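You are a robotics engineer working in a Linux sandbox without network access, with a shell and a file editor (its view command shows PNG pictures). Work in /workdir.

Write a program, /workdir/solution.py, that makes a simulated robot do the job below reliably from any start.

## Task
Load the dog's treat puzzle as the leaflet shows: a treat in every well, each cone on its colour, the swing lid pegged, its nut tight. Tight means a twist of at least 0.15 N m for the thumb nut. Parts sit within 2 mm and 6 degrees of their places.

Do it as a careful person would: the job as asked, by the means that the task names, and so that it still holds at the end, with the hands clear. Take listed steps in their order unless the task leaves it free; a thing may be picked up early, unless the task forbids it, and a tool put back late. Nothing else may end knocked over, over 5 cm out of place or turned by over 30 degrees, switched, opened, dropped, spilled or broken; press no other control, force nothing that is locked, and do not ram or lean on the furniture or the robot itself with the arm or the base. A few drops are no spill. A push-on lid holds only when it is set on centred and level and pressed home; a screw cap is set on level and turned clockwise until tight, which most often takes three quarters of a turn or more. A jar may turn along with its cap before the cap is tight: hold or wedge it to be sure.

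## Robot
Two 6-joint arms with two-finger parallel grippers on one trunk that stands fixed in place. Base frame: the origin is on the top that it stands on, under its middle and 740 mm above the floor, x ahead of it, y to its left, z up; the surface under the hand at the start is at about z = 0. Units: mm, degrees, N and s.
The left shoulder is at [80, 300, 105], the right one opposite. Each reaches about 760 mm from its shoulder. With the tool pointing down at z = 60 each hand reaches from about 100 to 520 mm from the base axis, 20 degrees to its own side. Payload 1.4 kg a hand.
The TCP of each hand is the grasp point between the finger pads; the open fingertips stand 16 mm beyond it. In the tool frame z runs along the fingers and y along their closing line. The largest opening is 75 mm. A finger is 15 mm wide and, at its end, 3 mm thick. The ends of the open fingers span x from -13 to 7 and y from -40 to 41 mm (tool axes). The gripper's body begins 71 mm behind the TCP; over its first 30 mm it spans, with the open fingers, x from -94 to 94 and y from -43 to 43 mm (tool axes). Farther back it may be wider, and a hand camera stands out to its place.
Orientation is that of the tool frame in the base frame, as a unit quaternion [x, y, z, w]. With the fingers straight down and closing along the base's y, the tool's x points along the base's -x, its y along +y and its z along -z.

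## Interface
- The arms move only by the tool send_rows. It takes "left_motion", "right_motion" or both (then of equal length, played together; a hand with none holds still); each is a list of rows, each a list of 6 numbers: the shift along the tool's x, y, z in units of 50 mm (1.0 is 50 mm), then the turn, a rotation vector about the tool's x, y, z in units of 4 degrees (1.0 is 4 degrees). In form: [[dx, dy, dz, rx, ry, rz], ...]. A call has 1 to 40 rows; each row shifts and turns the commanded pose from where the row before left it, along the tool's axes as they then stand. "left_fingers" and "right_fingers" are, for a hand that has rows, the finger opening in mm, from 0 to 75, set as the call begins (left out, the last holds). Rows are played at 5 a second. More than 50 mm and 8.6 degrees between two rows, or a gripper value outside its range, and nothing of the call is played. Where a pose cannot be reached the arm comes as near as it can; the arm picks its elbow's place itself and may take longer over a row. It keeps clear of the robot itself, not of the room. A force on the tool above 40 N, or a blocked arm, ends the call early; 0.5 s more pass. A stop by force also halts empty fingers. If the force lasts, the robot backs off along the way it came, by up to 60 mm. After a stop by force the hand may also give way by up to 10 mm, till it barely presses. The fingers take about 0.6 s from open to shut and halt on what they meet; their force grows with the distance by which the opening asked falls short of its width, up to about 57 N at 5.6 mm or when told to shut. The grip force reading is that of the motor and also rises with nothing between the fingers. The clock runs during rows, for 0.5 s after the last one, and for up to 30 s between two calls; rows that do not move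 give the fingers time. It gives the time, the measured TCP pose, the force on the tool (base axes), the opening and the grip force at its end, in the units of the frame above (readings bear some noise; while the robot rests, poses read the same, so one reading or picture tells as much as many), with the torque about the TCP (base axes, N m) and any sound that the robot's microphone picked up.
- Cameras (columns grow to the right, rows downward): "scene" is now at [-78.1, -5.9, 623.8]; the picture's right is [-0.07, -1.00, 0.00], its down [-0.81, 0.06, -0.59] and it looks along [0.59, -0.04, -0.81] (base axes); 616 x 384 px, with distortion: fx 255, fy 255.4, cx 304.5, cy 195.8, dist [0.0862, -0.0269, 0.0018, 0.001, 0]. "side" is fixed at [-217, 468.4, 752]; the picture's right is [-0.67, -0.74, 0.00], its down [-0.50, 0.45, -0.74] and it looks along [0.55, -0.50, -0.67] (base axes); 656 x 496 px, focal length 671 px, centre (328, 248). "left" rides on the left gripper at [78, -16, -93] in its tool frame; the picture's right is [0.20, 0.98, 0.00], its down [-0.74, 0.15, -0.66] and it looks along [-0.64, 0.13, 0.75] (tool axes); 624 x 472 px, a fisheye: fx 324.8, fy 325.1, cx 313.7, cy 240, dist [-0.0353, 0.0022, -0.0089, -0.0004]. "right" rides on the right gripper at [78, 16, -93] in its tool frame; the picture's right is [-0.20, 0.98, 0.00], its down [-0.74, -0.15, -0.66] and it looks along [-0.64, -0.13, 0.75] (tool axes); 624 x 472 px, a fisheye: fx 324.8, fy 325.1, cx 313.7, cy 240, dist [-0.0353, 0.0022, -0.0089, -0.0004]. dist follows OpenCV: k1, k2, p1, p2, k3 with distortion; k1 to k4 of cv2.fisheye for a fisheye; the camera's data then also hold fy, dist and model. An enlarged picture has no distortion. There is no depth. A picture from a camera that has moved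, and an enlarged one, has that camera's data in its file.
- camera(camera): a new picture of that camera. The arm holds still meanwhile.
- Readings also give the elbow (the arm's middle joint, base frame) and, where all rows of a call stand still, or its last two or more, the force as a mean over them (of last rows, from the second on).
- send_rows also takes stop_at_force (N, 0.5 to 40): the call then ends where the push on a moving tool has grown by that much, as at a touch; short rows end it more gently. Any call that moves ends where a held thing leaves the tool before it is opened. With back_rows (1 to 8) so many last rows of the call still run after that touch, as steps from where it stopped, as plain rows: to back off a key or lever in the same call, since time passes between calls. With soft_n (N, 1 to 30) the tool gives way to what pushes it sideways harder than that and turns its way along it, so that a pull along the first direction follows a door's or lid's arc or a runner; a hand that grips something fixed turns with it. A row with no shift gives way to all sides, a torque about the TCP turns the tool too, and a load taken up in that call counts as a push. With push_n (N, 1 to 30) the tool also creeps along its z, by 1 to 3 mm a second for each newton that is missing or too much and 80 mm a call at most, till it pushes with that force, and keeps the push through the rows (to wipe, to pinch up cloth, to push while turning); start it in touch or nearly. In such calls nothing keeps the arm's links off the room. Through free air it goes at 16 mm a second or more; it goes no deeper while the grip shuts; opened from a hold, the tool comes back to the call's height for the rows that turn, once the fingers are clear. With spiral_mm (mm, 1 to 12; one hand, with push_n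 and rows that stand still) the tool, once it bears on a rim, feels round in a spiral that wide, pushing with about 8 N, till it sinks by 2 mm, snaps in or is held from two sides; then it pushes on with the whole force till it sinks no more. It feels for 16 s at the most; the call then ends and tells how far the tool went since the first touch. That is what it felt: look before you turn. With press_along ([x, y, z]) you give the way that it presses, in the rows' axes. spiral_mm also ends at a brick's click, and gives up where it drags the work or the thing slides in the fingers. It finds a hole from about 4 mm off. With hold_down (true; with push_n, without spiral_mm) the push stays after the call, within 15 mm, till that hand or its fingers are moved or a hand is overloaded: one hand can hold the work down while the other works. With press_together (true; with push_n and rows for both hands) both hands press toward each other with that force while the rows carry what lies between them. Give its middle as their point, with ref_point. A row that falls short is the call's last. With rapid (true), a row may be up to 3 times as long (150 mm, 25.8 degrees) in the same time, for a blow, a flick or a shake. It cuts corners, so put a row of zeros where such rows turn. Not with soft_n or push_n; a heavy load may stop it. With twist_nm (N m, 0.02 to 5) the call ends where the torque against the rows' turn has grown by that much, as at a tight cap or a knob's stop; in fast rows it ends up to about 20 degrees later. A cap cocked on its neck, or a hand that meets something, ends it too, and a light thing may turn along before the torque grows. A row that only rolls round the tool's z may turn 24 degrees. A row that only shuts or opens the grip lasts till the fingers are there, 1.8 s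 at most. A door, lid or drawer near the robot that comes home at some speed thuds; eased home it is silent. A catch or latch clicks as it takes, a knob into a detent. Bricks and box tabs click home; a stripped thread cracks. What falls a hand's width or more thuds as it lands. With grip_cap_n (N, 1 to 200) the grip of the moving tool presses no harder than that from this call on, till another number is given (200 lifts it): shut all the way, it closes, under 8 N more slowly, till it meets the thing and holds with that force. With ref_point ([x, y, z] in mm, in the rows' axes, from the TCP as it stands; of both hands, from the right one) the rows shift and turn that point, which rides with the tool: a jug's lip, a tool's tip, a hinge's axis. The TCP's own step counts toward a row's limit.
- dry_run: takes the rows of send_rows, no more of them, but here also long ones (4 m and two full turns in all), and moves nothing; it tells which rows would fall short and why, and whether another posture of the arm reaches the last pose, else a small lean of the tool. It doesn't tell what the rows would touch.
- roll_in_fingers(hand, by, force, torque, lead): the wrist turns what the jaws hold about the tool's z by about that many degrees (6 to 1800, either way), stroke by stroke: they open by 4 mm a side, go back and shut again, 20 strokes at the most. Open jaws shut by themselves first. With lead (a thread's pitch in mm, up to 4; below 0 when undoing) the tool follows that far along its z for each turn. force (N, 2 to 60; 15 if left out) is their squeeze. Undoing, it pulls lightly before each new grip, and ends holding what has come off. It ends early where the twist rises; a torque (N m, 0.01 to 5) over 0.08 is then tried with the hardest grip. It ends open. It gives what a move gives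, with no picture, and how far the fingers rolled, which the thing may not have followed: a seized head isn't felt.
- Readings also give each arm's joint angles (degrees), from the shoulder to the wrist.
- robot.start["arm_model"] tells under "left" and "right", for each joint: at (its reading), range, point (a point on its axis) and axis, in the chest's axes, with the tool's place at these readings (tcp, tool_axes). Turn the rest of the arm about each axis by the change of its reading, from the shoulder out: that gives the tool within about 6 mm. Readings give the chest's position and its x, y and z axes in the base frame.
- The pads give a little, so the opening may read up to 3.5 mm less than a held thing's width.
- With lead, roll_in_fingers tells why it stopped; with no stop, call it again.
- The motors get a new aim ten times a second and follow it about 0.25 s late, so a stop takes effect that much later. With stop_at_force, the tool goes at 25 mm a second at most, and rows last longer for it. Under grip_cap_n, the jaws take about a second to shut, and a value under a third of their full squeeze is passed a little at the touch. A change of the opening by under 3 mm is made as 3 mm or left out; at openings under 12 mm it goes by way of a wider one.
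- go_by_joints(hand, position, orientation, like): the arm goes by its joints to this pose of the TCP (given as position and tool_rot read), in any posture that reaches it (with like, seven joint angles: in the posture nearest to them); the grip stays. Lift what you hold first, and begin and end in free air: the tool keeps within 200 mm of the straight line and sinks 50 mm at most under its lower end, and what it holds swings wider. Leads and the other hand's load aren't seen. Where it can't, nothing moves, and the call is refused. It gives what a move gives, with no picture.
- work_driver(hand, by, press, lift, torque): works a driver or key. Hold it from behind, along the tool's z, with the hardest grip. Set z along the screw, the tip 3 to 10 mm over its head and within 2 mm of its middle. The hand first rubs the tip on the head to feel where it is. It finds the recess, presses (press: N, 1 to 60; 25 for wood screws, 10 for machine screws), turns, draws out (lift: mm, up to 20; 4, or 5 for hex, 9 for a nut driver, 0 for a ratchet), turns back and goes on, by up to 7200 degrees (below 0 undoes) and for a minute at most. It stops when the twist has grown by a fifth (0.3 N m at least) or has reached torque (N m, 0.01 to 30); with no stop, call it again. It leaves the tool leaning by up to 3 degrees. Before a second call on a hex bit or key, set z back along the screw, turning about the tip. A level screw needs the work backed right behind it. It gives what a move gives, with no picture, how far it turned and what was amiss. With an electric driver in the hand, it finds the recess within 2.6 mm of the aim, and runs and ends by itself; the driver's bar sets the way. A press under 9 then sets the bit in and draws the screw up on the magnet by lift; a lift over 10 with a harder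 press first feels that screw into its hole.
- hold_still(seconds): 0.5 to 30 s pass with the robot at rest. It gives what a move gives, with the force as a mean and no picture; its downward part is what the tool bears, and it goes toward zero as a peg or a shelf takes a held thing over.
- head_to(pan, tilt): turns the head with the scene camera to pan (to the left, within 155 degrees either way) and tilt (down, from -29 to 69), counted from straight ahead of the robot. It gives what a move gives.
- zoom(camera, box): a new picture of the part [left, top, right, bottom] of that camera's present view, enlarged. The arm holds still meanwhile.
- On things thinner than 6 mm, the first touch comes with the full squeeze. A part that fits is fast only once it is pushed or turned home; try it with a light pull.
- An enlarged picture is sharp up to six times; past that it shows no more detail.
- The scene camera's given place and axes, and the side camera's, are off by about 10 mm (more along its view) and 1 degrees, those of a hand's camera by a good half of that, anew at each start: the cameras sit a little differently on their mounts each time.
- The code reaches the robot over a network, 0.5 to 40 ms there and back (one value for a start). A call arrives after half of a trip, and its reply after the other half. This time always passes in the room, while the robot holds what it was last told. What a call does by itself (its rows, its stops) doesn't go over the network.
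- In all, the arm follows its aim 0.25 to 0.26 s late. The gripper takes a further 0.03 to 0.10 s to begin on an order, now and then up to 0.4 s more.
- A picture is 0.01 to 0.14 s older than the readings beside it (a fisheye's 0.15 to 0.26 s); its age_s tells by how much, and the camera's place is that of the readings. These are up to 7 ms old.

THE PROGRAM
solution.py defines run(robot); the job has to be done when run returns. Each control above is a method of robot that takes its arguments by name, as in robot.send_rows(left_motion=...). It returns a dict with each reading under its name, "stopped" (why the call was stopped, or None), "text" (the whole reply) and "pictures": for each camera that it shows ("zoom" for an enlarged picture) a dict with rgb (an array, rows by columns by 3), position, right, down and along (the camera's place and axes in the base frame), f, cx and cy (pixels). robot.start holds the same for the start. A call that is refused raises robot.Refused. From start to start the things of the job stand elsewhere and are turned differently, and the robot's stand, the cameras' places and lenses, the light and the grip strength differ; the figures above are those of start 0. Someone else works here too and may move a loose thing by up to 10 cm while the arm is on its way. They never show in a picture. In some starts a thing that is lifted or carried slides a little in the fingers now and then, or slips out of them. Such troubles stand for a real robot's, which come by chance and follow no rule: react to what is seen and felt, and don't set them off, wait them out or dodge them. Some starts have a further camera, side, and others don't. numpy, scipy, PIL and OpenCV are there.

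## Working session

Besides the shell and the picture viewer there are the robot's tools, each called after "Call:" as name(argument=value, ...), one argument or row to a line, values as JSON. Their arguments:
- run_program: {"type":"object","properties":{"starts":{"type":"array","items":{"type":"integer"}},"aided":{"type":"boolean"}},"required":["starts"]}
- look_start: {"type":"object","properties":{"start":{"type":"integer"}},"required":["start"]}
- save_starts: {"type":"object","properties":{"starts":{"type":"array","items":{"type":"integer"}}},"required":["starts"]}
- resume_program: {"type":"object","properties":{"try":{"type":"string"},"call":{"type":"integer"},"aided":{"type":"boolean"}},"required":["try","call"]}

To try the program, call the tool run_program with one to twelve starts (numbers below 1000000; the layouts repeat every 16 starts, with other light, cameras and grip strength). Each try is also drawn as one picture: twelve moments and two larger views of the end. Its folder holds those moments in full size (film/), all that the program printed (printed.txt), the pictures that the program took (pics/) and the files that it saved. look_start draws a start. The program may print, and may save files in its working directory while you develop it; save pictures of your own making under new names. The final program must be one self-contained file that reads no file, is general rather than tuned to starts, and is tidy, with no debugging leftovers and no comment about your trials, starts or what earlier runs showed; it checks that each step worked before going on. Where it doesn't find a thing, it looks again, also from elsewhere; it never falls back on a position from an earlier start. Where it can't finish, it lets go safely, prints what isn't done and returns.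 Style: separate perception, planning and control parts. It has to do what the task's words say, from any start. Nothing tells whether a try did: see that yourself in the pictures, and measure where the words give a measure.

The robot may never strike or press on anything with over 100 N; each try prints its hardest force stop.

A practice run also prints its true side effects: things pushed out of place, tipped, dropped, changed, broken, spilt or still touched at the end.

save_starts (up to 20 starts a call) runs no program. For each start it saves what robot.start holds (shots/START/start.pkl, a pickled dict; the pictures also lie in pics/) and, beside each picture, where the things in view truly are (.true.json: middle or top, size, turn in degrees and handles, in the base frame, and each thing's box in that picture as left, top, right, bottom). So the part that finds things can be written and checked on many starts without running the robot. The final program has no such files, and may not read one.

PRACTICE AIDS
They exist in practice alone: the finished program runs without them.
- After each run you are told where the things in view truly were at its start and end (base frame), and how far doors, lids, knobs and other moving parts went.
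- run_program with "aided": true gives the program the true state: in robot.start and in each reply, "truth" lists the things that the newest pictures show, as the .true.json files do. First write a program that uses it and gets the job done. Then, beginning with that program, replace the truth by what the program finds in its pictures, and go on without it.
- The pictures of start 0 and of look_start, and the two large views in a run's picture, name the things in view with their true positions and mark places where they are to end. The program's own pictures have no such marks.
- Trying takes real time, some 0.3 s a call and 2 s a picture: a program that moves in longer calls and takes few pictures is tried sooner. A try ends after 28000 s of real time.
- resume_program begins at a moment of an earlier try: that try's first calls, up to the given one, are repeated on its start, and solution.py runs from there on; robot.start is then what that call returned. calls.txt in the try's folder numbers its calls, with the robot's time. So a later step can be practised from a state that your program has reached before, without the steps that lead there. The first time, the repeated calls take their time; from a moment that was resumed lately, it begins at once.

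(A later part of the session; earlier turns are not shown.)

Call:
run_program(
  starts=[72,88,70,77,57,59,60,62,71,74,79,64],
)

```text
start 72: the program ran to its end; ended at 421 s after 322 calls; force stops 0; side effects: none; picture: runs/036_start72/film.png
truly, at the start (base frame, mm): puzzle board middle [239.0, -91.0, 33.0], turned -162.0 degrees; round dog treat middle [291.0, 235.0, 12.0], turned 11.0 degrees; round dog treat middle [78.0, 159.0, 8.0], turned 65.0 degrees; round dog treat middle [9.0, 224.0, 8.0], turned -172.0 degrees; round dog treat middle [433.0, 192.0, 8.0], turned -158.0 degrees; round dog treat middle [288.0, 195.0, 12.0], turned -90.0 degrees; red hiding cone middle [385.0, 306.0, 24.0], turned 71.0 degrees; yellow hiding cone middle [355.0, 199.0, 24.0], turned -158.0 degrees; green hiding cone middle [246.0, 148.0, 24.0], turned 90.0 degrees; swing lid middle [360.0, -355.0, 10.0], turned -90.0 degrees; spacer ring middle [290.0, -275.0, 9.0], turned -90.0 degrees; locking peg middle [255.0, -375.0, 25.0], turned -90.0 degrees; locking peg middle [255.0, -437.0, 25.0], turned -90.0 degrees; thumb nut middle [200.0, -334.0, 15.0], turned 99.0 degrees; treat puzzle parts tray middle [300.0, 235.0, 6.0], turned -90.0 degrees; treat puzzle parts tray middle [300.0, -355.0, 9.0], turned -90.0 degrees
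truly, at the end (base frame, mm): puzzle board middle [239.0, -91.0, 33.0], turned -162.0 degrees; round dog treat middle [299.0, -29.0, 17.0], turned -85.0 degrees; round dog treat middle [154.0, -75.0, 17.0], turned 33.0 degrees; round dog treat middle [10.0, 206.0, 8.0], turned -175.0 degrees; round dog treat middle [203.0, -140.0, 17.0], turned -133.0 degrees; round dog treat middle [227.0, -51.0, 17.0], turned -125.0 degrees; red hiding cone middle [385.0, 306.0, 24.0], turned 71.0 degrees; yellow hiding cone middle [355.0, 199.0, 24.0], turned -159.0 degrees; green hiding cone middle [246.0, 148.0, 24.0], turned 90.0 degrees; swing lid middle [360.0, -355.0, 10.0], turned -90.0 degrees; spacer ring middle [290.0, -275.0, 9.0], turned -90.0 degrees; locking peg middle [255.0, -375.0, 25.0], turned -90.0 degrees; locking peg middle [255.0, -437.0, 25.0], turned -90.0 degrees; thumb nut middle [200.0, -334.0, 15.0], turned 99.0 degrees; teal t-shirt middle [134.0, 546.0, 46.0], its own corners (two of the hem, then the upper outer ends) [[91.0, 448.0, 2.0], [110.0, 480.0, 1.0], [174.0, 450.0, 30.0], [159.0, 450.0, 4.0]], the middle of its top edge [155.0, 605.0, 79.0], 13% lying open; treat puzzle parts tray middle [300.0, -355.0, 9.0], turned -90.0 degrees
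Giving up: the left arm was stopped: out of reach.
Not done: treat not in its place, swing lid not in its place, peg not in its place, peg not in its place, spacer not in its place, thumb nut not in its place, red cone not in its place, yellow cone not in its place, green cone not in its place.

start 88: the program ran to its end; ended at 1058 s after 690 calls; force stops 0; side effects: none; picture: runs/036_start88/film.png
truly, at the start (base frame, mm): puzzle board middle [239.0, -91.0, 33.0], turned -162.0 degrees; round dog treat middle [291.0, 235.0, 12.0], turned 11.0 degrees; round dog treat middle [78.0, 159.0, 8.0], turned 65.0 degrees; round dog treat middle [9.0, 224.0, 8.0], turned -172.0 degrees; round dog treat middle [433.0, 192.0, 8.0], turned -158.0 degrees; round dog treat middle [288.0, 195.0, 12.0], turned -90.0 degrees; red hiding cone middle [385.0, 306.0, 24.0], turned 71.0 degrees; yellow hiding cone middle [355.0, 199.0, 24.0], turned -158.0 degrees; green hiding cone middle [246.0, 148.0, 24.0], turned 90.0 degrees; swing lid middle [360.0, -355.0, 10.0], turned -90.0 degrees; spacer ring middle [290.0, -275.0, 9.0], turned -90.0 degrees; locking peg middle [255.0, -375.0, 25.0], turned -90.0 degrees; locking peg middle [255.0, -437.0, 25.0], turned -90.0 degrees; thumb nut middle [200.0, -334.0, 15.0], turned 99.0 degrees; treat puzzle parts tray middle [300.0, 235.0, 6.0], turned -90.0 degrees; treat puzzle parts tray middle [300.0, -355.0, 9.0], turned -90.0 degrees
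truly, at the end (base frame, mm): puzzle board middle [239.0, -91.0, 33.0], turned -162.0 degrees; round dog treat middle [298.0, -30.0, 17.0], turned -84.0 degrees; round dog treat middle [155.0, -73.0, 17.0], turned 34.0 degrees; round dog treat middle [295.0, -110.0, 17.0], turned -147.0 degrees; round dog treat middle [203.0, -140.0, 17.0], turned -134.0 degrees; red hiding cone middle [298.0, -31.0, 45.0], turned -62.0 degrees; yellow hiding cone middle [226.0, -52.0, 45.0], turned 134.0 degrees; green hiding cone middle [155.0, -76.0, 45.0], turned 100.0 degrees; swing lid middle [249.0, -125.0, 38.0], turned 18.0 degrees; spacer ring middle [249.0, -125.0, 48.0], turned -49.0 degrees; locking peg middle [336.0, -97.0, 40.0], turned 6.0 degrees; locking peg middle [164.0, -153.0, 40.0], turned -9.0 degrees; thumb nut middle [250.0, -125.0, 63.0], turned -124.0 degrees; teal t-shirt middle [134.0, 546.0, 46.0], its own corners (two of the hem, then the upper outer ends) [[91.0, 448.0, 2.0], [110.0, 480.0, 1.0], [174.0, 450.0, 30.0], [159.0, 450.0, 4.0]], the middle of its top edge [155.0, 605.0, 79.0], 13% lying open; treat puzzle parts tray middle [300.0, -355.0, 9.0], turned -90.0 degrees; treat puzzle parts tray middle [300.0, 235.0, 6.0], turned -90.0 degrees
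The puzzle is loaded.

start 70: the program ran to its end; ended at 1039 s after 685 calls; force stops 0; side effects: none; picture: runs/036_start70/film.png
truly, at the start (base frame, mm): puzzle board middle [338.0, -79.0, 33.0], turned 173.0 degrees; round dog treat middle [258.0, 350.0, 12.0], turned 137.0 degrees; round dog treat middle [267.0, 218.0, 12.0], turned -128.0 degrees; round dog treat middle [172.0, 82.0, 8.0], turned -90.0 degrees; round dog treat middle [299.0, 267.0, 12.0], turned -82.0 degrees; round dog treat middle [317.0, 187.0, 12.0], turned 78.0 degrees; red hiding cone middle [373.0, 349.0, 24.0], turned -23.0 degrees; yellow hiding cone middle [421.0, 223.0, 24.0], turned -162.0 degrees; green hiding cone middle [418.0, 138.0, 24.0], turned -146.0 degrees; swing lid middle [410.0, -355.0, 10.0], turned -90.0 degrees; spacer ring middle [340.0, -275.0, 9.0], turned -90.0 degrees; locking peg middle [305.0, -375.0, 25.0], turned -90.0 degrees; locking peg middle [305.0, -437.0, 25.0], turned -90.0 degrees; thumb nut middle [138.0, -240.0, 11.0], turned -57.0 degrees; treat puzzle parts tray middle [353.0, 240.0, 6.0], turned -88.0 degrees; treat puzzle parts tray middle [350.0, -355.0, 9.0], turned -90.0 degrees
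truly, at the end (base frame, mm): puzzle board middle [338.0, -79.0, 33.0], turned 173.0 degrees; round dog treat middle [418.0, -49.0, 17.0], turned 38.0 degrees; round dog treat middle [286.0, -110.0, 17.0], turned -61.0 degrees; round dog treat middle [268.0, -31.0, 17.0], turned -114.0 degrees; round dog treat middle [343.0, -40.0, 17.0], turned -15.0 degrees; round dog treat middle [381.0, -122.0, 17.0], turned -12.0 degrees; red hiding cone middle [373.0, 349.0, 24.0], turned -23.0 degrees; yellow hiding cone middle [421.0, 223.0, 24.0], turned -162.0 degrees; green hiding cone middle [418.0, 138.0, 24.0], turned -146.0 degrees; swing lid middle [356.0, -155.0, 38.0], turned -23.0 degrees; spacer ring middle [340.0, -275.0, 9.0], turned -90.0 degrees; locking peg middle [305.0, -375.0, 25.0], turned -90.0 degrees; locking peg middle [305.0, -437.0, 25.0], turned -90.0 degrees; thumb nut middle [138.0, -240.0, 11.0], turned -57.0 degrees; teal t-shirt middle [184.0, 546.0, 46.0], its own corners (two of the hem, then the upper outer ends) [[141.0, 448.0, 2.0], [160.0, 480.0, 1.0], [224.0, 450.0, 30.0], [209.0, 450.0, 4.0]], the middle of its top edge [205.0, 605.0, 79.0], 13% lying open; treat puzzle parts tray middle [350.0, -355.0, 9.0], turned -90.0 degrees
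Giving up: no swing lid is in sight and in reach.
Not done: swing lid not in its place, peg not in its place, peg not in its place, spacer not in its place, thumb nut not in its place, red cone not in its place, yellow cone not in its place, green cone not in its place.

start 77: the program ran to its end; ended at 1281 s after 749 calls; force stops 0; side effects: none; picture: runs/036_start77/film.png
truly, at the start (base frame, mm): puzzle board middle [346.0, -93.0, 33.0], turned -17.0 degrees; round dog treat middle [336.0, 176.0, 12.0], turned 2.0 degrees; round dog treat middle [264.0, 134.0, 12.0], turned 77.0 degrees; round dog treat middle [167.0, 89.0, 8.0], turned 18.0 degrees; round dog treat middle [342.0, 235.0, 12.0], turned -159.0 degrees; round dog treat middle [379.0, 142.0, 12.0], turned 136.0 degrees; red hiding cone middle [368.0, 337.0, 24.0], turned -113.0 degrees; yellow hiding cone middle [421.0, 222.0, 24.0], turned -56.0 degrees; green hiding cone middle [438.0, 154.0, 24.0], turned -10.0 degrees; swing lid middle [422.0, -355.0, 10.0], turned -92.0 degrees; spacer ring middle [355.0, -273.0, 9.0], turned -92.0 degrees; locking peg middle [317.0, -372.0, 25.0], turned -92.0 degrees; locking peg middle [315.0, -434.0, 25.0], turned -92.0 degrees; thumb nut middle [147.0, -270.0, 11.0], turned -151.0 degrees; treat puzzle parts tray middle [350.0, 235.0, 6.0], turned -90.0 degrees; treat puzzle parts tray middle [362.0, -353.0, 9.0], turned -92.0 degrees
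truly, at the end (base frame, mm): puzzle board middle [346.0, -92.0, 33.0], turned -17.0 degrees; round dog treat middle [310.0, -44.0, 17.0], turned -97.0 degrees; round dog treat middle [334.0, -131.0, 17.0], turned -42.0 degrees; round dog treat middle [261.0, -109.0, 17.0], turned -16.0 degrees; round dog treat middle [401.0, -71.0, 17.0], turned 160.0 degrees; round dog treat middle [406.0, -152.0, 17.0], turned 84.0 degrees; red hiding cone middle [263.0, -110.0, 45.0], turned -149.0 degrees; yellow hiding cone middle [334.0, -130.0, 45.0], turned -140.0 degrees; green hiding cone middle [407.0, -153.0, 45.0], turned -93.0 degrees; swing lid middle [356.0, -58.0, 38.0], turned -17.0 degrees; spacer ring middle [357.0, -58.0, 48.0], turned -138.0 degrees; locking peg middle [442.0, -84.0, 40.0], turned -144.0 degrees; locking peg middle [270.0, -33.0, 40.0], turned -45.0 degrees; thumb nut middle [356.0, -58.0, 63.0], turned 138.0 degrees; teal t-shirt middle [184.0, 546.0, 46.0], its own corners (two of the hem, then the upper outer ends) [[141.0, 448.0, 2.0], [160.0, 480.0, 1.0], [224.0, 450.0, 30.0], [209.0, 450.0, 4.0]], the middle of its top edge [205.0, 605.0, 79.0], 13% lying open; treat puzzle parts tray middle [362.0, -353.0, 9.0], turned -92.0 degrees
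The puzzle is loaded.

start 57: the program ran to its end; ended at 1296 s after 741 calls; force stops 0; side effects: none; picture: runs/036_start57/film.png
truly, at the start (base frame, mm): puzzle board middle [264.0, -82.0, 33.0], turned -14.0 degrees; round dog treat middle [303.0, 215.0, 12.0], turned 20.0 degrees; round dog treat middle [119.0, 133.0, 8.0], turned -127.0 degrees; round dog treat middle [208.0, 89.0, 8.0], turned -50.0 degrees; round dog treat middle [306.0, 349.0, 12.0], turned 139.0 degrees; round dog treat middle [278.0, 121.0, 12.0], turned -148.0 degrees; red hiding cone middle [380.0, 306.0, 24.0], turned 62.0 degrees; yellow hiding cone middle [362.0, 235.0, 24.0], turned -90.0 degrees; green hiding cone middle [362.0, 144.0, 24.0], turned -124.0 degrees; swing lid middle [349.0, -359.0, 10.0], turned -93.0 degrees; spacer ring middle [284.0, -275.0, 9.0], turned -93.0 degrees; locking peg middle [243.0, -373.0, 25.0], turned -93.0 degrees; locking peg middle [240.0, -435.0, 25.0], turned -93.0 degrees; thumb nut middle [219.0, -268.0, 15.0], turned -145.0 degrees; treat puzzle parts tray middle [300.0, 235.0, 6.0], turned -90.0 degrees; treat puzzle parts tray middle [290.0, -356.0, 9.0], turned -93.0 degrees
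truly, at the end (base frame, mm): puzzle board middle [264.0, -28.0, 33.0], turned -14.0 degrees; round dog treat middle [225.0, 18.0, 17.0], turned -27.0 degrees; round dog treat middle [181.0, -49.0, 17.0], turned -142.0 degrees; round dog treat middle [254.0, -67.0, 17.0], turned -78.0 degrees; round dog treat middle [328.0, -84.0, 17.0], turned -106.0 degrees; round dog treat middle [319.0, -4.0, 17.0], turned -150.0 degrees; red hiding cone middle [182.0, -50.0, 45.0], turned -13.0 degrees; yellow hiding cone middle [254.0, -68.0, 45.0], turned -162.0 degrees; green hiding cone middle [328.0, -85.0, 45.0], turned 110.0 degrees; swing lid middle [272.0, 7.0, 38.0], turned -14.0 degrees; spacer ring middle [273.0, 6.0, 48.0], turned -149.0 degrees; locking peg middle [186.0, 28.0, 40.0], turned -59.0 degrees; locking peg middle [360.0, -14.0, 40.0], turned 93.0 degrees; thumb nut middle [273.0, 7.0, 63.0], turned -63.0 degrees; teal t-shirt middle [134.0, 546.0, 46.0], its own corners (two of the hem, then the upper outer ends) [[91.0, 448.0, 2.0], [110.0, 480.0, 1.0], [174.0, 450.0, 30.0], [159.0, 450.0, 4.0]], the middle of its top edge [155.0, 605.0, 79.0], 13% lying open; treat puzzle parts tray middle [290.0, -356.0, 9.0], turned -93.0 degrees
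The puzzle is loaded.

start 59: the program ran to its end; ended at 1090 s after 650 calls; force stops 0; side effects: none; picture: runs/036_start59/film.png
truly, at the start (base frame, mm): puzzle board middle [271.0, -5.0, 33.0], turned 78.0 degrees; round dog treat middle [300.0, 221.0, 12.0], turned 151.0 degrees; round dog treat middle [141.0, 333.0, 8.0], turned -135.0 degrees; round dog treat middle [113.0, 205.0, 8.0], turned -94.0 degrees; round dog treat middle [448.0, 394.0, 12.0], turned 53.0 degrees; round dog treat middle [349.0, 228.0, 12.0], turned 81.0 degrees; red hiding cone middle [364.0, 394.0, 24.0], turned 30.0 degrees; yellow hiding cone middle [412.0, 285.0, 24.0], turned -90.0 degrees; green hiding cone middle [440.0, 225.0, 24.0], turned -80.0 degrees; swing lid middle [412.0, -314.0, 10.0], turned -93.0 degrees; spacer ring middle [347.0, -230.0, 9.0], turned -93.0 degrees; locking peg middle [306.0, -328.0, 25.0], turned -93.0 degrees; locking peg middle [302.0, -390.0, 25.0], turned -93.0 degrees; thumb nut middle [183.0, -248.0, 11.0], turned -168.0 degrees; treat puzzle parts tray middle [350.0, 285.0, 6.0], turned -90.0 degrees; treat puzzle parts tray middle [352.0, -311.0, 9.0], turned -93.0 degrees
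truly, at the end (base frame, mm): puzzle board middle [271.0, -5.0, 33.0], turned 79.0 degrees; round dog treat middle [324.0, 60.0, 17.0], turned 128.0 degrees; round dog treat middle [295.0, -86.0, 17.0], turned -161.0 degrees; round dog treat middle [310.0, -12.0, 17.0], turned 131.0 degrees; round dog treat middle [226.0, -46.0, 17.0], turned -80.0 degrees; round dog treat middle [245.0, 49.0, 17.0], turned 43.0 degrees; red hiding cone middle [296.0, -86.0, 45.0], turned 70.0 degrees; yellow hiding cone middle [310.0, -13.0, 45.0], turned -86.0 degrees; green hiding cone middle [325.0, 60.0, 45.0], turned -103.0 degrees; swing lid middle [236.0, 2.0, 38.0], turned -101.0 degrees; spacer ring middle [236.0, 2.0, 48.0], turned -72.0 degrees; locking peg middle [254.0, 90.0, 40.0], turned -134.0 degrees; locking peg middle [218.0, -87.0, 40.0], turned -27.0 degrees; thumb nut middle [236.0, 2.0, 63.0], turned 165.0 degrees; teal t-shirt middle [184.0, 596.0, 46.0], its own corners (two of the hem, then the upper outer ends) [[141.0, 498.0, 2.0], [160.0, 530.0, 1.0], [224.0, 500.0, 30.0], [209.0, 500.0, 4.0]], the middle of its top edge [205.0, 655.0, 79.0], 13% lying open; treat puzzle parts tray middle [352.0, -311.0, 9.0], turned -93.0 degrees
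The puzzle is loaded.

start 60: the program ran to its end; ended at 1179 s after 718 calls; force stops 0; side effects: none; picture: runs/036_start60/film.png
truly, at the start (base frame, mm): puzzle board middle [357.0, 187.0, 33.0], turned 68.0 degrees; round dog treat middle [268.0, 593.0, 12.0], turned 22.0 degrees; round dog treat middle [94.0, 488.0, 8.0], turned 155.0 degrees; round dog treat middle [255.0, 383.0, 12.0], turned 45.0 degrees; round dog treat middle [330.0, 569.0, 12.0], turned 139.0 degrees; round dog treat middle [335.0, 485.0, 12.0], turned -167.0 degrees; red hiding cone middle [407.0, 568.0, 24.0], turned -89.0 degrees; yellow hiding cone middle [318.0, 400.0, 24.0], turned -19.0 degrees; green hiding cone middle [394.0, 394.0, 24.0], turned -99.0 degrees; swing lid middle [410.0, -105.0, 10.0], turned -90.0 degrees; spacer ring middle [340.0, -25.0, 9.0], turned -90.0 degrees; locking peg middle [305.0, -125.0, 25.0], turned -90.0 degrees; locking peg middle [305.0, -187.0, 25.0], turned -90.0 degrees; thumb nut middle [253.0, -73.0, 15.0], turned 13.0 degrees; treat puzzle parts tray middle [347.0, 486.0, 6.0], turned -89.0 degrees; treat puzzle parts tray middle [350.0, -105.0, 9.0], turned -90.0 degrees
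truly, at the end (base frame, mm): puzzle board middle [356.0, 187.0, 33.0], turned 69.0 degrees; round dog treat middle [366.0, 103.0, 17.0], turned -87.0 degrees; round dog treat middle [394.0, 173.0, 17.0], turned 62.0 degrees; round dog treat middle [305.0, 155.0, 17.0], turned -9.0 degrees; round dog treat middle [419.0, 243.0, 17.0], turned 82.0 degrees; round dog treat middle [339.0, 245.0, 17.0], turned 139.0 degrees; red hiding cone middle [366.0, 102.0, 45.0], turned -37.0 degrees; yellow hiding cone middle [393.0, 172.0, 45.0], turned -67.0 degrees; green hiding cone middle [420.0, 242.0, 45.0], turned -161.0 degrees; swing lid middle [323.0, 201.0, 38.0], turned -111.0 degrees; spacer ring middle [323.0, 200.0, 48.0], turned 10.0 degrees; locking peg middle [355.0, 284.0, 40.0], turned 134.0 degrees; locking peg middle [291.0, 117.0, 40.0], turned -114.0 degrees; thumb nut middle [322.0, 200.0, 63.0], turned -24.0 degrees; treat puzzle parts tray middle [347.0, 486.0, 6.0], turned -89.0 degrees; teal t-shirt middle [184.0, 796.0, 46.0], its own corners (two of the hem, then the upper outer ends) [[141.0, 698.0, 2.0], [160.0, 730.0, 1.0], [224.0, 700.0, 30.0], [209.0, 700.0, 4.0]], the middle of its top edge [205.0, 855.0, 79.0], 13% lying open
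The puzzle is loaded.

start 62: the program ran to its end; ended at 1179 s after 722 calls; force stops 0; side effects: none; picture: runs/036_start62/film.png
truly, at the start (base frame, mm): puzzle board middle [349.0, 41.0, 33.0], turned 107.0 degrees; round dog treat middle [323.0, 234.0, 12.0], turned 33.0 degrees; round dog treat middle [149.0, 408.0, 8.0], turned -62.0 degrees; round dog treat middle [258.0, 399.0, 12.0], turned 116.0 degrees; round dog treat middle [337.0, 346.0, 12.0], turned 139.0 degrees; round dog treat middle [323.0, 390.0, 12.0], turned 177.0 degrees; red hiding cone middle [400.0, 405.0, 24.0], turned 114.0 degrees; yellow hiding cone middle [362.0, 288.0, 24.0], turned -4.0 degrees; green hiding cone middle [437.0, 268.0, 24.0], turned 101.0 degrees; swing lid middle [410.0, -255.0, 10.0], turned -90.0 degrees; spacer ring middle [340.0, -175.0, 9.0], turned -90.0 degrees; locking peg middle [305.0, -275.0, 25.0], turned -90.0 degrees; locking peg middle [305.0, -337.0, 25.0], turned -90.0 degrees; thumb nut middle [274.0, -148.0, 15.0], turned 102.0 degrees; treat puzzle parts tray middle [350.0, 335.0, 6.0], turned -90.0 degrees; treat puzzle parts tray middle [350.0, -255.0, 9.0], turned -90.0 degrees
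truly, at the end (base frame, mm): puzzle board middle [288.0, 20.0, 33.0], turned 107.0 degrees; round dog treat middle [326.0, 31.0, 17.0], turned 31.0 degrees; round dog treat middle [347.0, -40.0, 17.0], turned -129.0 degrees; round dog treat middle [304.0, 104.0, 17.0], turned 55.0 degrees; round dog treat middle [266.0, -36.0, 17.0], turned 102.0 degrees; round dog treat middle [239.0, 56.0, 17.0], turned 102.0 degrees; red hiding cone middle [347.0, -40.0, 45.0], turned 151.0 degrees; yellow hiding cone middle [326.0, 31.0, 45.0], turned 8.0 degrees; green hiding cone middle [304.0, 104.0, 45.0], turned 59.0 degrees; swing lid middle [254.0, 9.0, 38.0], turned -73.0 degrees; spacer ring middle [253.0, 10.0, 48.0], turned -115.0 degrees; locking peg middle [280.0, -77.0, 40.0], turned -54.0 degrees; locking peg middle [228.0, 95.0, 40.0], turned -131.0 degrees; thumb nut middle [253.0, 10.0, 63.0], turned 58.0 degrees; teal t-shirt middle [184.0, 646.0, 46.0], its own corners (two of the hem, then the upper outer ends) [[141.0, 548.0, 2.0], [160.0, 580.0, 1.0], [224.0, 550.0, 30.0], [209.0, 550.0, 4.0]], the middle of its top edge [205.0, 705.0, 79.0], 13% lying open; treat puzzle parts tray middle [350.0, 335.0, 6.0], turned -90.0 degrees
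The puzzle is loaded.

start 71: the program ran to its end; ended at 1135 s after 688 calls; force stops 0; side effects: none; picture: runs/036_start71/film.png
truly, at the start (base frame, mm): puzzle board middle [297.0, -55.0, 33.0], turned 7.0 degrees; round dog treat middle [275.0, 365.0, 12.0], turned -90.0 degrees; round dog treat middle [272.0, 142.0, 8.0], turned -140.0 degrees; round dog treat middle [224.0, 141.0, 8.0], turned -61.0 degrees; round dog treat middle [320.0, 179.0, 12.0], turned -55.0 degrees; round dog treat middle [453.0, 351.0, 12.0], turned -57.0 degrees; red hiding cone middle [334.0, 351.0, 24.0], turned 140.0 degrees; yellow hiding cone middle [432.0, 282.0, 24.0], turned 76.0 degrees; green hiding cone middle [446.0, 189.0, 24.0], turned -129.0 degrees; swing lid middle [410.0, -305.0, 10.0], turned -90.0 degrees; spacer ring middle [340.0, -225.0, 9.0], turned -90.0 degrees; locking peg middle [305.0, -325.0, 25.0], turned -90.0 degrees; locking peg middle [305.0, -387.0, 25.0], turned -90.0 degrees; thumb nut middle [142.0, -218.0, 11.0], turned -105.0 degrees; treat puzzle parts tray middle [350.0, 285.0, 6.0], turned -90.0 degrees; treat puzzle parts tray middle [350.0, -305.0, 9.0], turned -90.0 degrees
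truly, at the end (base frame, mm): puzzle board middle [297.0, -55.0, 33.0], turned 7.0 degrees; round dog treat middle [339.0, -13.0, 17.0], turned 155.0 degrees; round dog treat middle [226.0, -104.0, 17.0], turned -49.0 degrees; round dog treat middle [244.0, -25.0, 17.0], turned -45.0 degrees; round dog treat middle [301.0, -95.0, 17.0], turned 81.0 degrees; red hiding cone middle [228.0, -104.0, 45.0], turned 152.0 degrees; yellow hiding cone middle [301.0, -95.0, 45.0], turned 145.0 degrees; green hiding cone middle [377.0, -86.0, 45.0], turned -99.0 degrees; swing lid middle [292.0, -19.0, 38.0], turned 7.0 degrees; spacer ring middle [291.0, -20.0, 48.0], turned -128.0 degrees; locking peg middle [381.0, -8.0, 40.0], turned -140.0 degrees; locking peg middle [203.0, -31.0, 40.0], turned -35.0 degrees; thumb nut middle [292.0, -19.0, 63.0], turned -86.0 degrees; teal t-shirt middle [184.0, 596.0, 46.0], its own corners (two of the hem, then the upper outer ends) [[141.0, 498.0, 2.0], [160.0, 530.0, 1.0], [224.0, 500.0, 30.0], [209.0, 500.0, 4.0]], the middle of its top edge [205.0, 655.0, 79.0], 13% lying open; treat puzzle parts tray middle [350.0, -305.0, 9.0], turned -90.0 degrees; treat puzzle parts tray middle [350.0, 285.0, 6.0], turned -90.0 degrees
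The puzzle is loaded.

start 74: the program ran to its end; ended at 1060 s after 654 calls; force stops 0; side effects: none; picture: runs/036_start74/film.png
truly, at the start (base frame, mm): puzzle board middle [354.0, 47.0, 33.0], turned -172.0 degrees; round dog treat middle [259.0, 490.0, 12.0], turned -156.0 degrees; round dog treat middle [182.0, 404.0, 8.0], turned -118.0 degrees; round dog treat middle [265.0, 394.0, 12.0], turned -117.0 degrees; round dog treat middle [306.0, 471.0, 12.0], turned 50.0 degrees; round dog treat middle [485.0, 416.0, 8.0], turned -56.0 degrees; red hiding cone middle [445.0, 483.0, 24.0], turned -173.0 degrees; yellow hiding cone middle [342.0, 290.0, 24.0], turned -19.0 degrees; green hiding cone middle [428.0, 277.0, 24.0], turned 64.0 degrees; swing lid middle [421.0, -210.0, 10.0], turned -95.0 degrees; spacer ring middle [359.0, -124.0, 9.0], turned -95.0 degrees; locking peg middle [315.0, -220.0, 25.0], turned -95.0 degrees; locking peg middle [310.0, -282.0, 25.0], turned -95.0 degrees; thumb nut middle [117.0, -120.0, 11.0], turned -165.0 degrees; treat puzzle parts tray middle [362.0, -205.0, 9.0], turned -95.0 degrees; teal t-shirt middle [184.0, 696.0, 46.0], its own corners (two of the hem, then the upper outer ends) [[141.0, 598.0, 2.0], [160.0, 630.0, 1.0], [224.0, 600.0, 30.0], [209.0, 600.0, 4.0]], the middle of its top edge [205.0, 755.0, 79.0], 13% lying open
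truly, at the end (base frame, mm): puzzle board middle [355.0, 45.0, 33.0], turned -172.0 degrees; round dog treat middle [423.0, 96.0, 17.0], turned 40.0 degrees; round dog treat middle [274.0, 74.0, 17.0], turned 131.0 degrees; round dog treat middle [312.0, 2.0, 17.0], turned -128.0 degrees; round dog treat middle [349.0, 85.0, 17.0], turned -55.0 degrees; round dog treat middle [407.0, 15.0, 17.0], turned -22.0 degrees; red hiding cone middle [423.0, 95.0, 45.0], turned 119.0 degrees; yellow hiding cone middle [349.0, 85.0, 45.0], turned -120.0 degrees; green hiding cone middle [275.0, 73.0, 45.0], turned 27.0 degrees; swing lid middle [360.0, 9.0, 38.0], turned -172.0 degrees; spacer ring middle [360.0, 10.0, 48.0], turned 22.0 degrees; locking peg middle [271.0, -3.0, 40.0], turned -4.0 degrees; locking peg middle [449.0, 22.0, 40.0], turned 19.0 degrees; thumb nut middle [360.0, 9.0, 63.0], turned -132.0 degrees; teal t-shirt middle [184.0, 696.0, 46.0], its own corners (two of the hem, then the upper outer ends) [[141.0, 598.0, 2.0], [160.0, 630.0, 1.0], [224.0, 600.0, 30.0], [209.0, 600.0, 4.0]], the middle of its top edge [205.0, 755.0, 79.0], 13% lying open; treat puzzle parts tray middle [350.0, 385.0, 6.0], turned -90.0 degrees
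The puzzle is loaded.

start 79: the program ran to its end; ended at 1281 s after 745 calls; force stops 0; side effects: none; picture: runs/036_start79/film.png
truly, at the start (base frame, mm): puzzle board middle [305.0, 11.0, 33.0], turned 93.0 degrees; round dog treat middle [353.0, 340.0, 12.0], turned -176.0 degrees; round dog treat middle [126.0, 350.0, 8.0], turned 57.0 degrees; round dog treat middle [133.0, 249.0, 8.0], turned 159.0 degrees; round dog treat middle [339.0, 395.0, 12.0], turned 65.0 degrees; round dog treat middle [365.0, 276.0, 12.0], turned -70.0 degrees; red hiding cone middle [426.0, 387.0, 24.0], turned -81.0 degrees; yellow hiding cone middle [426.0, 301.0, 24.0], turned -110.0 degrees; green hiding cone middle [451.0, 209.0, 24.0], turned 37.0 degrees; swing lid middle [419.0, -296.0, 10.0], turned -89.0 degrees; spacer ring middle [348.0, -217.0, 9.0], turned -89.0 degrees; locking peg middle [314.0, -318.0, 25.0], turned -89.0 degrees; locking peg middle [316.0, -380.0, 25.0], turned -89.0 degrees; thumb nut middle [171.0, -217.0, 11.0], turned 32.0 degrees; treat puzzle parts tray middle [359.0, 285.0, 6.0], turned -88.0 degrees; treat puzzle parts tray middle [359.0, -297.0, 9.0], turned -89.0 degrees
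truly, at the end (base frame, mm): puzzle board middle [303.0, 11.0, 33.0], turned 92.0 degrees; round dog treat middle [264.0, 59.0, 17.0], turned 134.0 degrees; round dog treat middle [346.0, -62.0, 17.0], turned -169.0 degrees; round dog treat middle [269.0, -38.0, 17.0], turned -39.0 degrees; round dog treat middle [339.0, 88.0, 17.0], turned -113.0 degrees; red hiding cone middle [345.0, -63.0, 45.0], turned -99.0 degrees; yellow hiding cone middle [343.0, 14.0, 45.0], turned -92.0 degrees; green hiding cone middle [340.0, 88.0, 45.0], turned -42.0 degrees; swing lid middle [267.0, 10.0, 38.0], turned -88.0 degrees; spacer ring middle [267.0, 9.0, 48.0], turned -42.0 degrees; locking peg middle [264.0, 99.0, 40.0], turned -130.0 degrees; locking peg middle [271.0, -80.0, 40.0], turned -24.0 degrees; thumb nut middle [267.0, 10.0, 63.0], turned -50.0 degrees; teal t-shirt middle [184.0, 596.0, 46.0], its own corners (two of the hem, then the upper outer ends) [[141.0, 498.0, 2.0], [160.0, 530.0, 1.0], [224.0, 500.0, 30.0], [209.0, 500.0, 4.0]], the middle of its top edge [205.0, 655.0, 79.0], 13% lying open; treat puzzle parts tray middle [359.0, -297.0, 9.0], turned -89.0 degrees; treat puzzle parts tray middle [359.0, 285.0, 6.0], turned -88.0 degrees
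The puzzle is loaded.

start 64: the program ran to its end; ended at 1240 s after 729 calls; force stops 0; side effects: none; picture: runs/036_start64/film.png
truly, at the start (base frame, mm): puzzle board middle [373.0, -61.0, 33.0], turned 75.0 degrees; round dog treat middle [276.0, 318.0, 12.0], turned -85.0 degrees; round dog treat middle [176.0, 90.0, 8.0], turned 75.0 degrees; round dog treat middle [258.0, 191.0, 12.0], turned 173.0 degrees; round dog treat middle [347.0, 158.0, 12.0], turned -3.0 degrees; round dog treat middle [353.0, 327.0, 12.0], turned 6.0 degrees; red hiding cone middle [412.0, 329.0, 24.0], turned -85.0 degrees; yellow hiding cone middle [367.0, 262.0, 24.0], turned -87.0 degrees; green hiding cone middle [444.0, 267.0, 24.0], turned -180.0 degrees; swing lid middle [404.0, -368.0, 10.0], turned -96.0 degrees; spacer ring middle [343.0, -281.0, 9.0], turned -96.0 degrees; locking peg middle [297.0, -377.0, 25.0], turned -96.0 degrees; locking peg middle [290.0, -438.0, 25.0], turned -96.0 degrees; thumb nut middle [263.0, -272.0, 15.0], turned 110.0 degrees; treat puzzle parts tray middle [357.0, 244.0, 6.0], turned -85.0 degrees; treat puzzle parts tray middle [344.0, -362.0, 9.0], turned -96.0 degrees
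truly, at the end (base frame, mm): puzzle board middle [304.0, -51.0, 33.0], turned 71.0 degrees; round dog treat middle [254.0, -85.0, 17.0], turned -61.0 degrees; round dog treat middle [285.0, 6.0, 17.0], turned 82.0 degrees; round dog treat middle [317.0, -136.0, 17.0], turned -139.0 degrees; round dog treat middle [367.0, 7.0, 17.0], turned -103.0 degrees; round dog treat middle [342.0, -64.0, 17.0], turned -151.0 degrees; red hiding cone middle [317.0, -136.0, 45.0], turned 177.0 degrees; yellow hiding cone middle [341.0, -65.0, 45.0], turned -33.0 degrees; green hiding cone middle [366.0, 6.0, 45.0], turned 148.0 degrees; swing lid middle [271.0, -39.0, 38.0], turned 71.0 degrees; spacer ring middle [270.0, -39.0, 48.0], turned -55.0 degrees; locking peg middle [300.0, 45.0, 40.0], turned -98.0 degrees; locking peg middle [241.0, -124.0, 40.0], turned -7.0 degrees; thumb nut middle [270.0, -39.0, 63.0], turned 162.0 degrees; teal t-shirt middle [184.0, 546.0, 46.0], its own corners (two of the hem, then the upper outer ends) [[141.0, 448.0, 2.0], [160.0, 480.0, 1.0], [224.0, 450.0, 30.0], [209.0, 450.0, 4.0]], the middle of its top edge [205.0, 605.0, 79.0], 13% lying open; treat puzzle parts tray middle [344.0, -362.0, 9.0], turned -96.0 degrees
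The puzzle is loaded.
```

```bash
cd /workdir; ls runs | tail -15; wc -l prog/*.py; grep -c SETBACK runs/036_*/trace.txt
```

```text
035_start58
035_start61
035_start63
036_start57
036_start59
036_start60
036_start62
036_start64
036_start70
036_start71
036_start72
036_start74
036_start77
036_start79
036_start88
  118 prog/a_geometry.py
  150 prog/b_puzzle.py
  446 prog/c_perception.py
  463 prog/d_planning.py
  283 prog/e_control.py
  162 prog/f_lookout.py
  277 prog/g_job.py
 1899 total
runs/036_start57/trace.txt:1
runs/036_start59/trace.txt:1
runs/036_start60/trace.txt:0
runs/036_start62/trace.txt:0
runs/036_start64/trace.txt:0
runs/036_start70/trace.txt:9
runs/036_start71/trace.txt:0
runs/036_start72/trace.txt:14
runs/036_start74/trace.txt:0
runs/036_start77/trace.txt:0
runs/036_start79/trace.txt:1
runs/036_start88/trace.txt:1
```

```bash
cd /workdir; cat prog/g_job.py
```

```text
# ======================================================================================================================
# The job
# ======================================================================================================================

HOVER = 4.5         # of a part over its place while the camera centres it
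OVERSHOOT = 1.5     # by which the aim lies under a part's seat
FLEX = 1.2          # by which a hand that presses reads lower than it is
SPIRALS = (4, 5, 6)     # radii within which a part feels for its way in, one after the other
SNUG, TIGHT = 0.25, 0.6     # N m at which the nut has met the spacer, and to which it is then drawn up
SETBACKS = 8        # in a row, after which a step is given up


class Job:
    def __init__(self, robot):
        self.robot, self.troubles = robot, (Setback, robot.Refused)
        self.steps = leaflet_steps()
        self.table = Table(sum(self.steps, []))
        self.body = Body(robot, self.table)
        self.lookout = Lookout(self.body, self.table)

    # --------------------------------------------------------------------------------------------------------- taking

    def choose_grasp(self, arm, move):
        """The tool's pose in the frame of the thing, and the opening of the fingers."""
        thing = move.thing
        openings, options, cost = ways_to_take(arm.model, self.table, thing)
        index = arm.choose(thing.pose @ options, cost + move.onward[:, None], f"take the {thing.kind.name}")
        return options[index], openings[index[0]]

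    def take(self, arm, move):
        """Takes the thing; False if it turns out to lie otherwise than the move was planned for."""
        thing, kind, lean = move.thing, move.thing.kind, lean_of(move.thing.pose)
        self.table.letdowns.append((arm.side, thing))
        grasp, opening = self.choose_grasp(arm, move)
        plain = arm.model.radius(thing.middle) >= NEAR_FOOT and not thing.doubt
        arm.cross(thing.pose @ grasp if plain else plan_look(arm.model, thing.middle), opening=opening)
        self.lookout.find_thing(arm, thing)
        if abs(lean_of(thing.pose) - lean) > 30:
            return False
        grasp, opening = self.choose_grasp(arm, move)
        tips = apply(thing.pose @ grasp, [0, 0, FINGERTIP])
        arm.hover(shift(0, 0, thing.points[:, 2].max() - tips[2] + 10) @ thing.pose @ grasp, within=2, opening=opening)
        self.lookout.see_thing(arm, thing)
        if arm.lower(thing.pose @ grasp, stage=12) > 1.5 * HELD_UP:
            raise Setback(f"the fingers met something beside the {kind.name}")
        hold = inv(arm.pose) @ thing.pose
        hold[1, 3] = -hold[1, 2] * kind.waist
        arm.grip(kind, hold)
        self.table.remove(thing)
        arm.rise(straight=40 if self.table.level(thing.middle) >= BOARD_TOP else 22)
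        return True

    # -------------------------------------------------------------------------------------------------------- placing

    def choose_heading(self, arm, place):
        """How the load is to be turned at its place. The nut needs room to turn on from there."""
        turns = headings(place.kind)
        cost = rate_placing(arm.model, self.table, place, turns @ inv(arm.hold))
        if place.thread:
            cost = cost + sum(weight * np.isinf(np.roll(cost, steps)) for steps, weight in ((1, 4), (2, 1)))
        tools = place.pose(self.table.board, place.release) @ turns @ inv(arm.hold)
        return turns[arm.choose(tools, cost, f"bring the {place.kind.name} to its place")]

    def bring(self, arm, place):
        """Carries the load to just over the mouth of its place.

        Returns the tool's pose with the load at the level of the board, and how far the mouth is off that."""
        for _ in range(3):
            heading, board, hold = self.choose_heading(arm, place), self.table.board, arm.hold
            arm.cross(place.pose(board, place.entry) @ heading @ inv(hold))
            self.lookout.see_load(arm)
            target, aside = self.lookout.see_place(arm, place)
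            if norm(gap(self.table.board, board)) < 10 and norm(gap(arm.hold, hold)) < 6:
                break
        for attempt in range(7):
            aim = shift(aside + (place.entry + HOVER) * UP) @ target @ heading @ inv(arm.hold)
            miss = gap(aim @ arm.hold, arm.pose @ arm.hold)[:3]
            if attempt and norm(miss * [1, 1, 0.2]) < place.leeway + 0.1 * (attempt - 1):
                break
            if attempt == 0 or norm(miss) > 8:
                arm.hover(aim, within=1.2)
            else:
                arm.settle(aim, within=0.8)
            self.lookout.see_load(arm)
            target = place.pose(self.lookout.see_board(arm)[1], 0)
        return target @ heading @ inv(arm.hold), aside

    def insert(self, arm, place, tool, aside):
        """Lowers the load into its place, feeling for the way where it is held up."""
        depth = place.entry - place.release
        if norm(aside) > 1.2:
            if arm.lower(shift(aside + (place.entry - 7) * UP) @ tool, free_to=7) > HELD_UP:
                raise Setback("the peg missed the hole in the lid")
            arm.line(shift((place.entry - 7) * UP) @ tool, step=2.0)
        home = shift(0, 0, place.release - OVERSHOOT) @ tool
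        left, limit = arm.lower(home, free_to=depth + OVERSHOOT) - OVERSHOOT, min(depth / 2, 0.6 * HELD_UP)
        for radius in SPIRALS:
            if left > limit:
                arm.feel_in(radius)
                left = arm.lower(shift(*gap(arm.pose, home)[:2], 0) @ home, free_to=np.inf) - OVERSHOOT
                limit = min(depth / 2 - FLEX, HELD_UP)
        if left > limit or norm(gap(arm.pose, home)[:2]) > max(SPIRALS) + 1:
            raise Setback(f"the {place.kind.name} does not go into its place")

    def start_thread(self, arm, place):
        nut = place.pose(self.table.board)
        nut[:3, 3] = (arm.pose @ arm.hold)[:3, 3]
        stroke = plan_stroke(arm.model, self.table, place, inv(nut) @ arm.pose)
        if len(stroke):
            arm.twist(nut @ stroke, SNUG, swing=4.0)

    def put(self, arm, place):
        kind = place.kind
        for tries_left in (2, 1, 0):
            try:
                tool, aside = self.bring(arm, place)
                if kind is not TREAT:
                    self.insert(arm, place, tool, aside)
                break
            except Setback:
                if not tries_left or not arm.holding():
                    raise
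                self.withdraw(arm)
        try:
            if place.thread:
                self.start_thread(arm, place)
        finally:
            arm.let_go(NUT_PLAY if place.thread else 3.0)
        self.withdraw(arm)
        place.filled = self.lookout.inspect(arm, place)
        if not place.filled:
            raise Setback(f"the {kind.name} does not sit in its place")

    def tighten(self, place):
        """Screws the nut down stroke by stroke till it meets the spacer, and draws it up."""
        home = replace(place, seat=place.seat - place.thread, thread=0.0)
        side, stroke = plan_tightening(self.body.models, self.table, home)
        if len(stroke) < 5:
            raise Setback("no arm can turn the thumb nut")
        arm, above = self.body.use(side), shift(0, 0, place.thread + NUT.height + 4)
        arm.cross(above @ home.pose(self.table.board) @ stroke[0], opening=NUT.width + 2 * NUT_PLAY)
        for _ in range(2):
            arm.hover(above @ home.pose(self.lookout.see_board(arm)[1]) @ stroke[0], within=1.5)
        if arm.lower(home.pose(self.table.board) @ stroke[0], stage=12) > HELD_UP:
            raise Setback("the fingers met something beside the thumb nut")
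        for _ in range(0, int(360 * (place.thread / THREAD_PITCH + 2)), STROKE_STEP * (len(stroke) - 1)):
            nut = home.pose(self.lookout.see_board(arm)[1])
            arm.turn_back(nut @ stroke)
            arm.grip(NUT, inv(arm.pose) @ nut)
            try:
                tight = arm.twist(nut @ stroke, SNUG, swing=6.0) and arm.twist(nut @ stroke, TIGHT, swing=1.5)
            finally:
                arm.let_go(NUT_PLAY)
            if tight:
                break
        self.withdraw(arm)
        if not tight or not self.lookout.inspect(arm, home):
            raise Setback("the thumb nut is not tight")
        place.seat, place.thread = home.seat, home.thread

    @staticmethod
    def withdraw(arm):
        """Goes straight up till the hand and its load are free of whatever they may be in or around."""
        arm.rise(straight=np.clip(TRAVEL_HEIGHT - 5 - apply(arm.pose, arm.points)[:, 2].min(), 0, 45))

    def set_down(self, arm, spots):
        """Sets the load down on the first of the spots that suits the arm."""
        kind = arm.held
        with suppress(Setback):
            self.lookout.see_load(arm)
        tools, cost = rate_setting_down(arm.model, self.table, kind, arm.hold, spots)
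        tool = tools[arm.choose(tools, cost, f"set the {kind.name} down")]
        arm.hover(shift(0, 0, 14) @ tool, within=2)
        arm.lower(shift(0, 0, -OVERSHOOT) @ tool)
        self.table.loose.append(Thing(kind, arm.pose @ arm.hold))
        arm.let_go(3.0)
        self.withdraw(arm)

    # ------------------------------------------------------------------------------------------------------ the whole

    def advance(self, places):
        """Makes one move toward filling one of the places."""
        move = plan_move(self.body.models, self.table, places)
        if move is None or self.table.distrust(move.side, move.thing) > 4.5:
            self.lookout.search()
            move = plan_move(self.body.models, self.table, places)
        if move is None:
            raise Setback(f"no {places[0].kind.name} is in sight and in reach")
        arm = self.body.use(move.side)
        if not self.take(arm, move):
            return
        if move.spot is None:
            self.put(arm, move.place)
        else:
            self.set_down(arm, [move.spot])

    def free_hands(self):
        for arm in self.body.arms.values():
            if arm.parked is None:
                arm.held = arm.held if arm.holding() else None
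                self.withdraw(arm)
            if arm.held is not None:
                self.set_down(arm, free_spots(self.table, arm.held))

    def recover(self, places):
        """Empties the hands and looks at everything again. What is seen at one of the places may have fallen in."""
        self.free_hands()
        self.lookout.survey()
        for place in places:
            thing = self.table.thing_at(place)
            if thing is not None:
                arm = self.body.nearest_arm(thing.middle)
                arm.cross(plan_look(arm.model, thing.middle), opening=WIDEST)
                place.filled = self.lookout.inspect(arm, place)
                thing.pose = place.pose(self.table.board)
                if place.filled:
                    self.table.loose.remove(thing)

    def do_step(self, step):
        setbacks, troubled = 0, False
        while places := [place for place in step if not place.done]:
            try:
                if troubled:
                    self.recover(places)
                elif places[0].filled:
                    self.tighten(places[0])
                else:
                    self.advance(places)
                troubled = False
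            except self.troubles:
                setbacks, troubled = setbacks + 1, True
                if setbacks >= SETBACKS + len(step) - len(places):
                    raise

    def prepare(self):
        for tries_left in (2, 1, 0):
            try:
                self.lookout.get_bearings(View(self.robot.start["pictures"]["scene"]))
                return self.lookout.survey()
            except self.troubles:
                if not tries_left:
                    raise

    def work(self):
        for step in self.steps:
            self.do_step(step)

    def leave(self):
        """Sets down what a hand still holds, if need be straight below it, and takes the hands out of the way."""
        for arm in self.body.arms.values():
            if arm.held is not None:
                with suppress(*self.troubles):
                    self.free_hands()
            with suppress(*self.troubles):
                if arm.held is not None:
                    arm.lower(shift(0, 0, -apply(arm.pose, arm.points)[:, 2].min()) @ arm.pose)
                    arm.let_go(3.0)
                    self.withdraw(arm)
        with suppress(*self.troubles):
            self.body.park()

    def report(self):
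        undone = [f"{place.kind.name} {'not tight' if place.filled else 'not in its place'}"
                  for place in self.table.places if not place.done]
        print("Not done: " + ", ".join(undone) + "." if undone else "The puzzle is loaded.")


def run(robot):
    job = Job(robot)
    try:
        job.prepare()
        job.work()
    except job.troubles as trouble:
        print(f"Giving up: {trouble}.")
    finally:
        job.leave()
        job.report()
```

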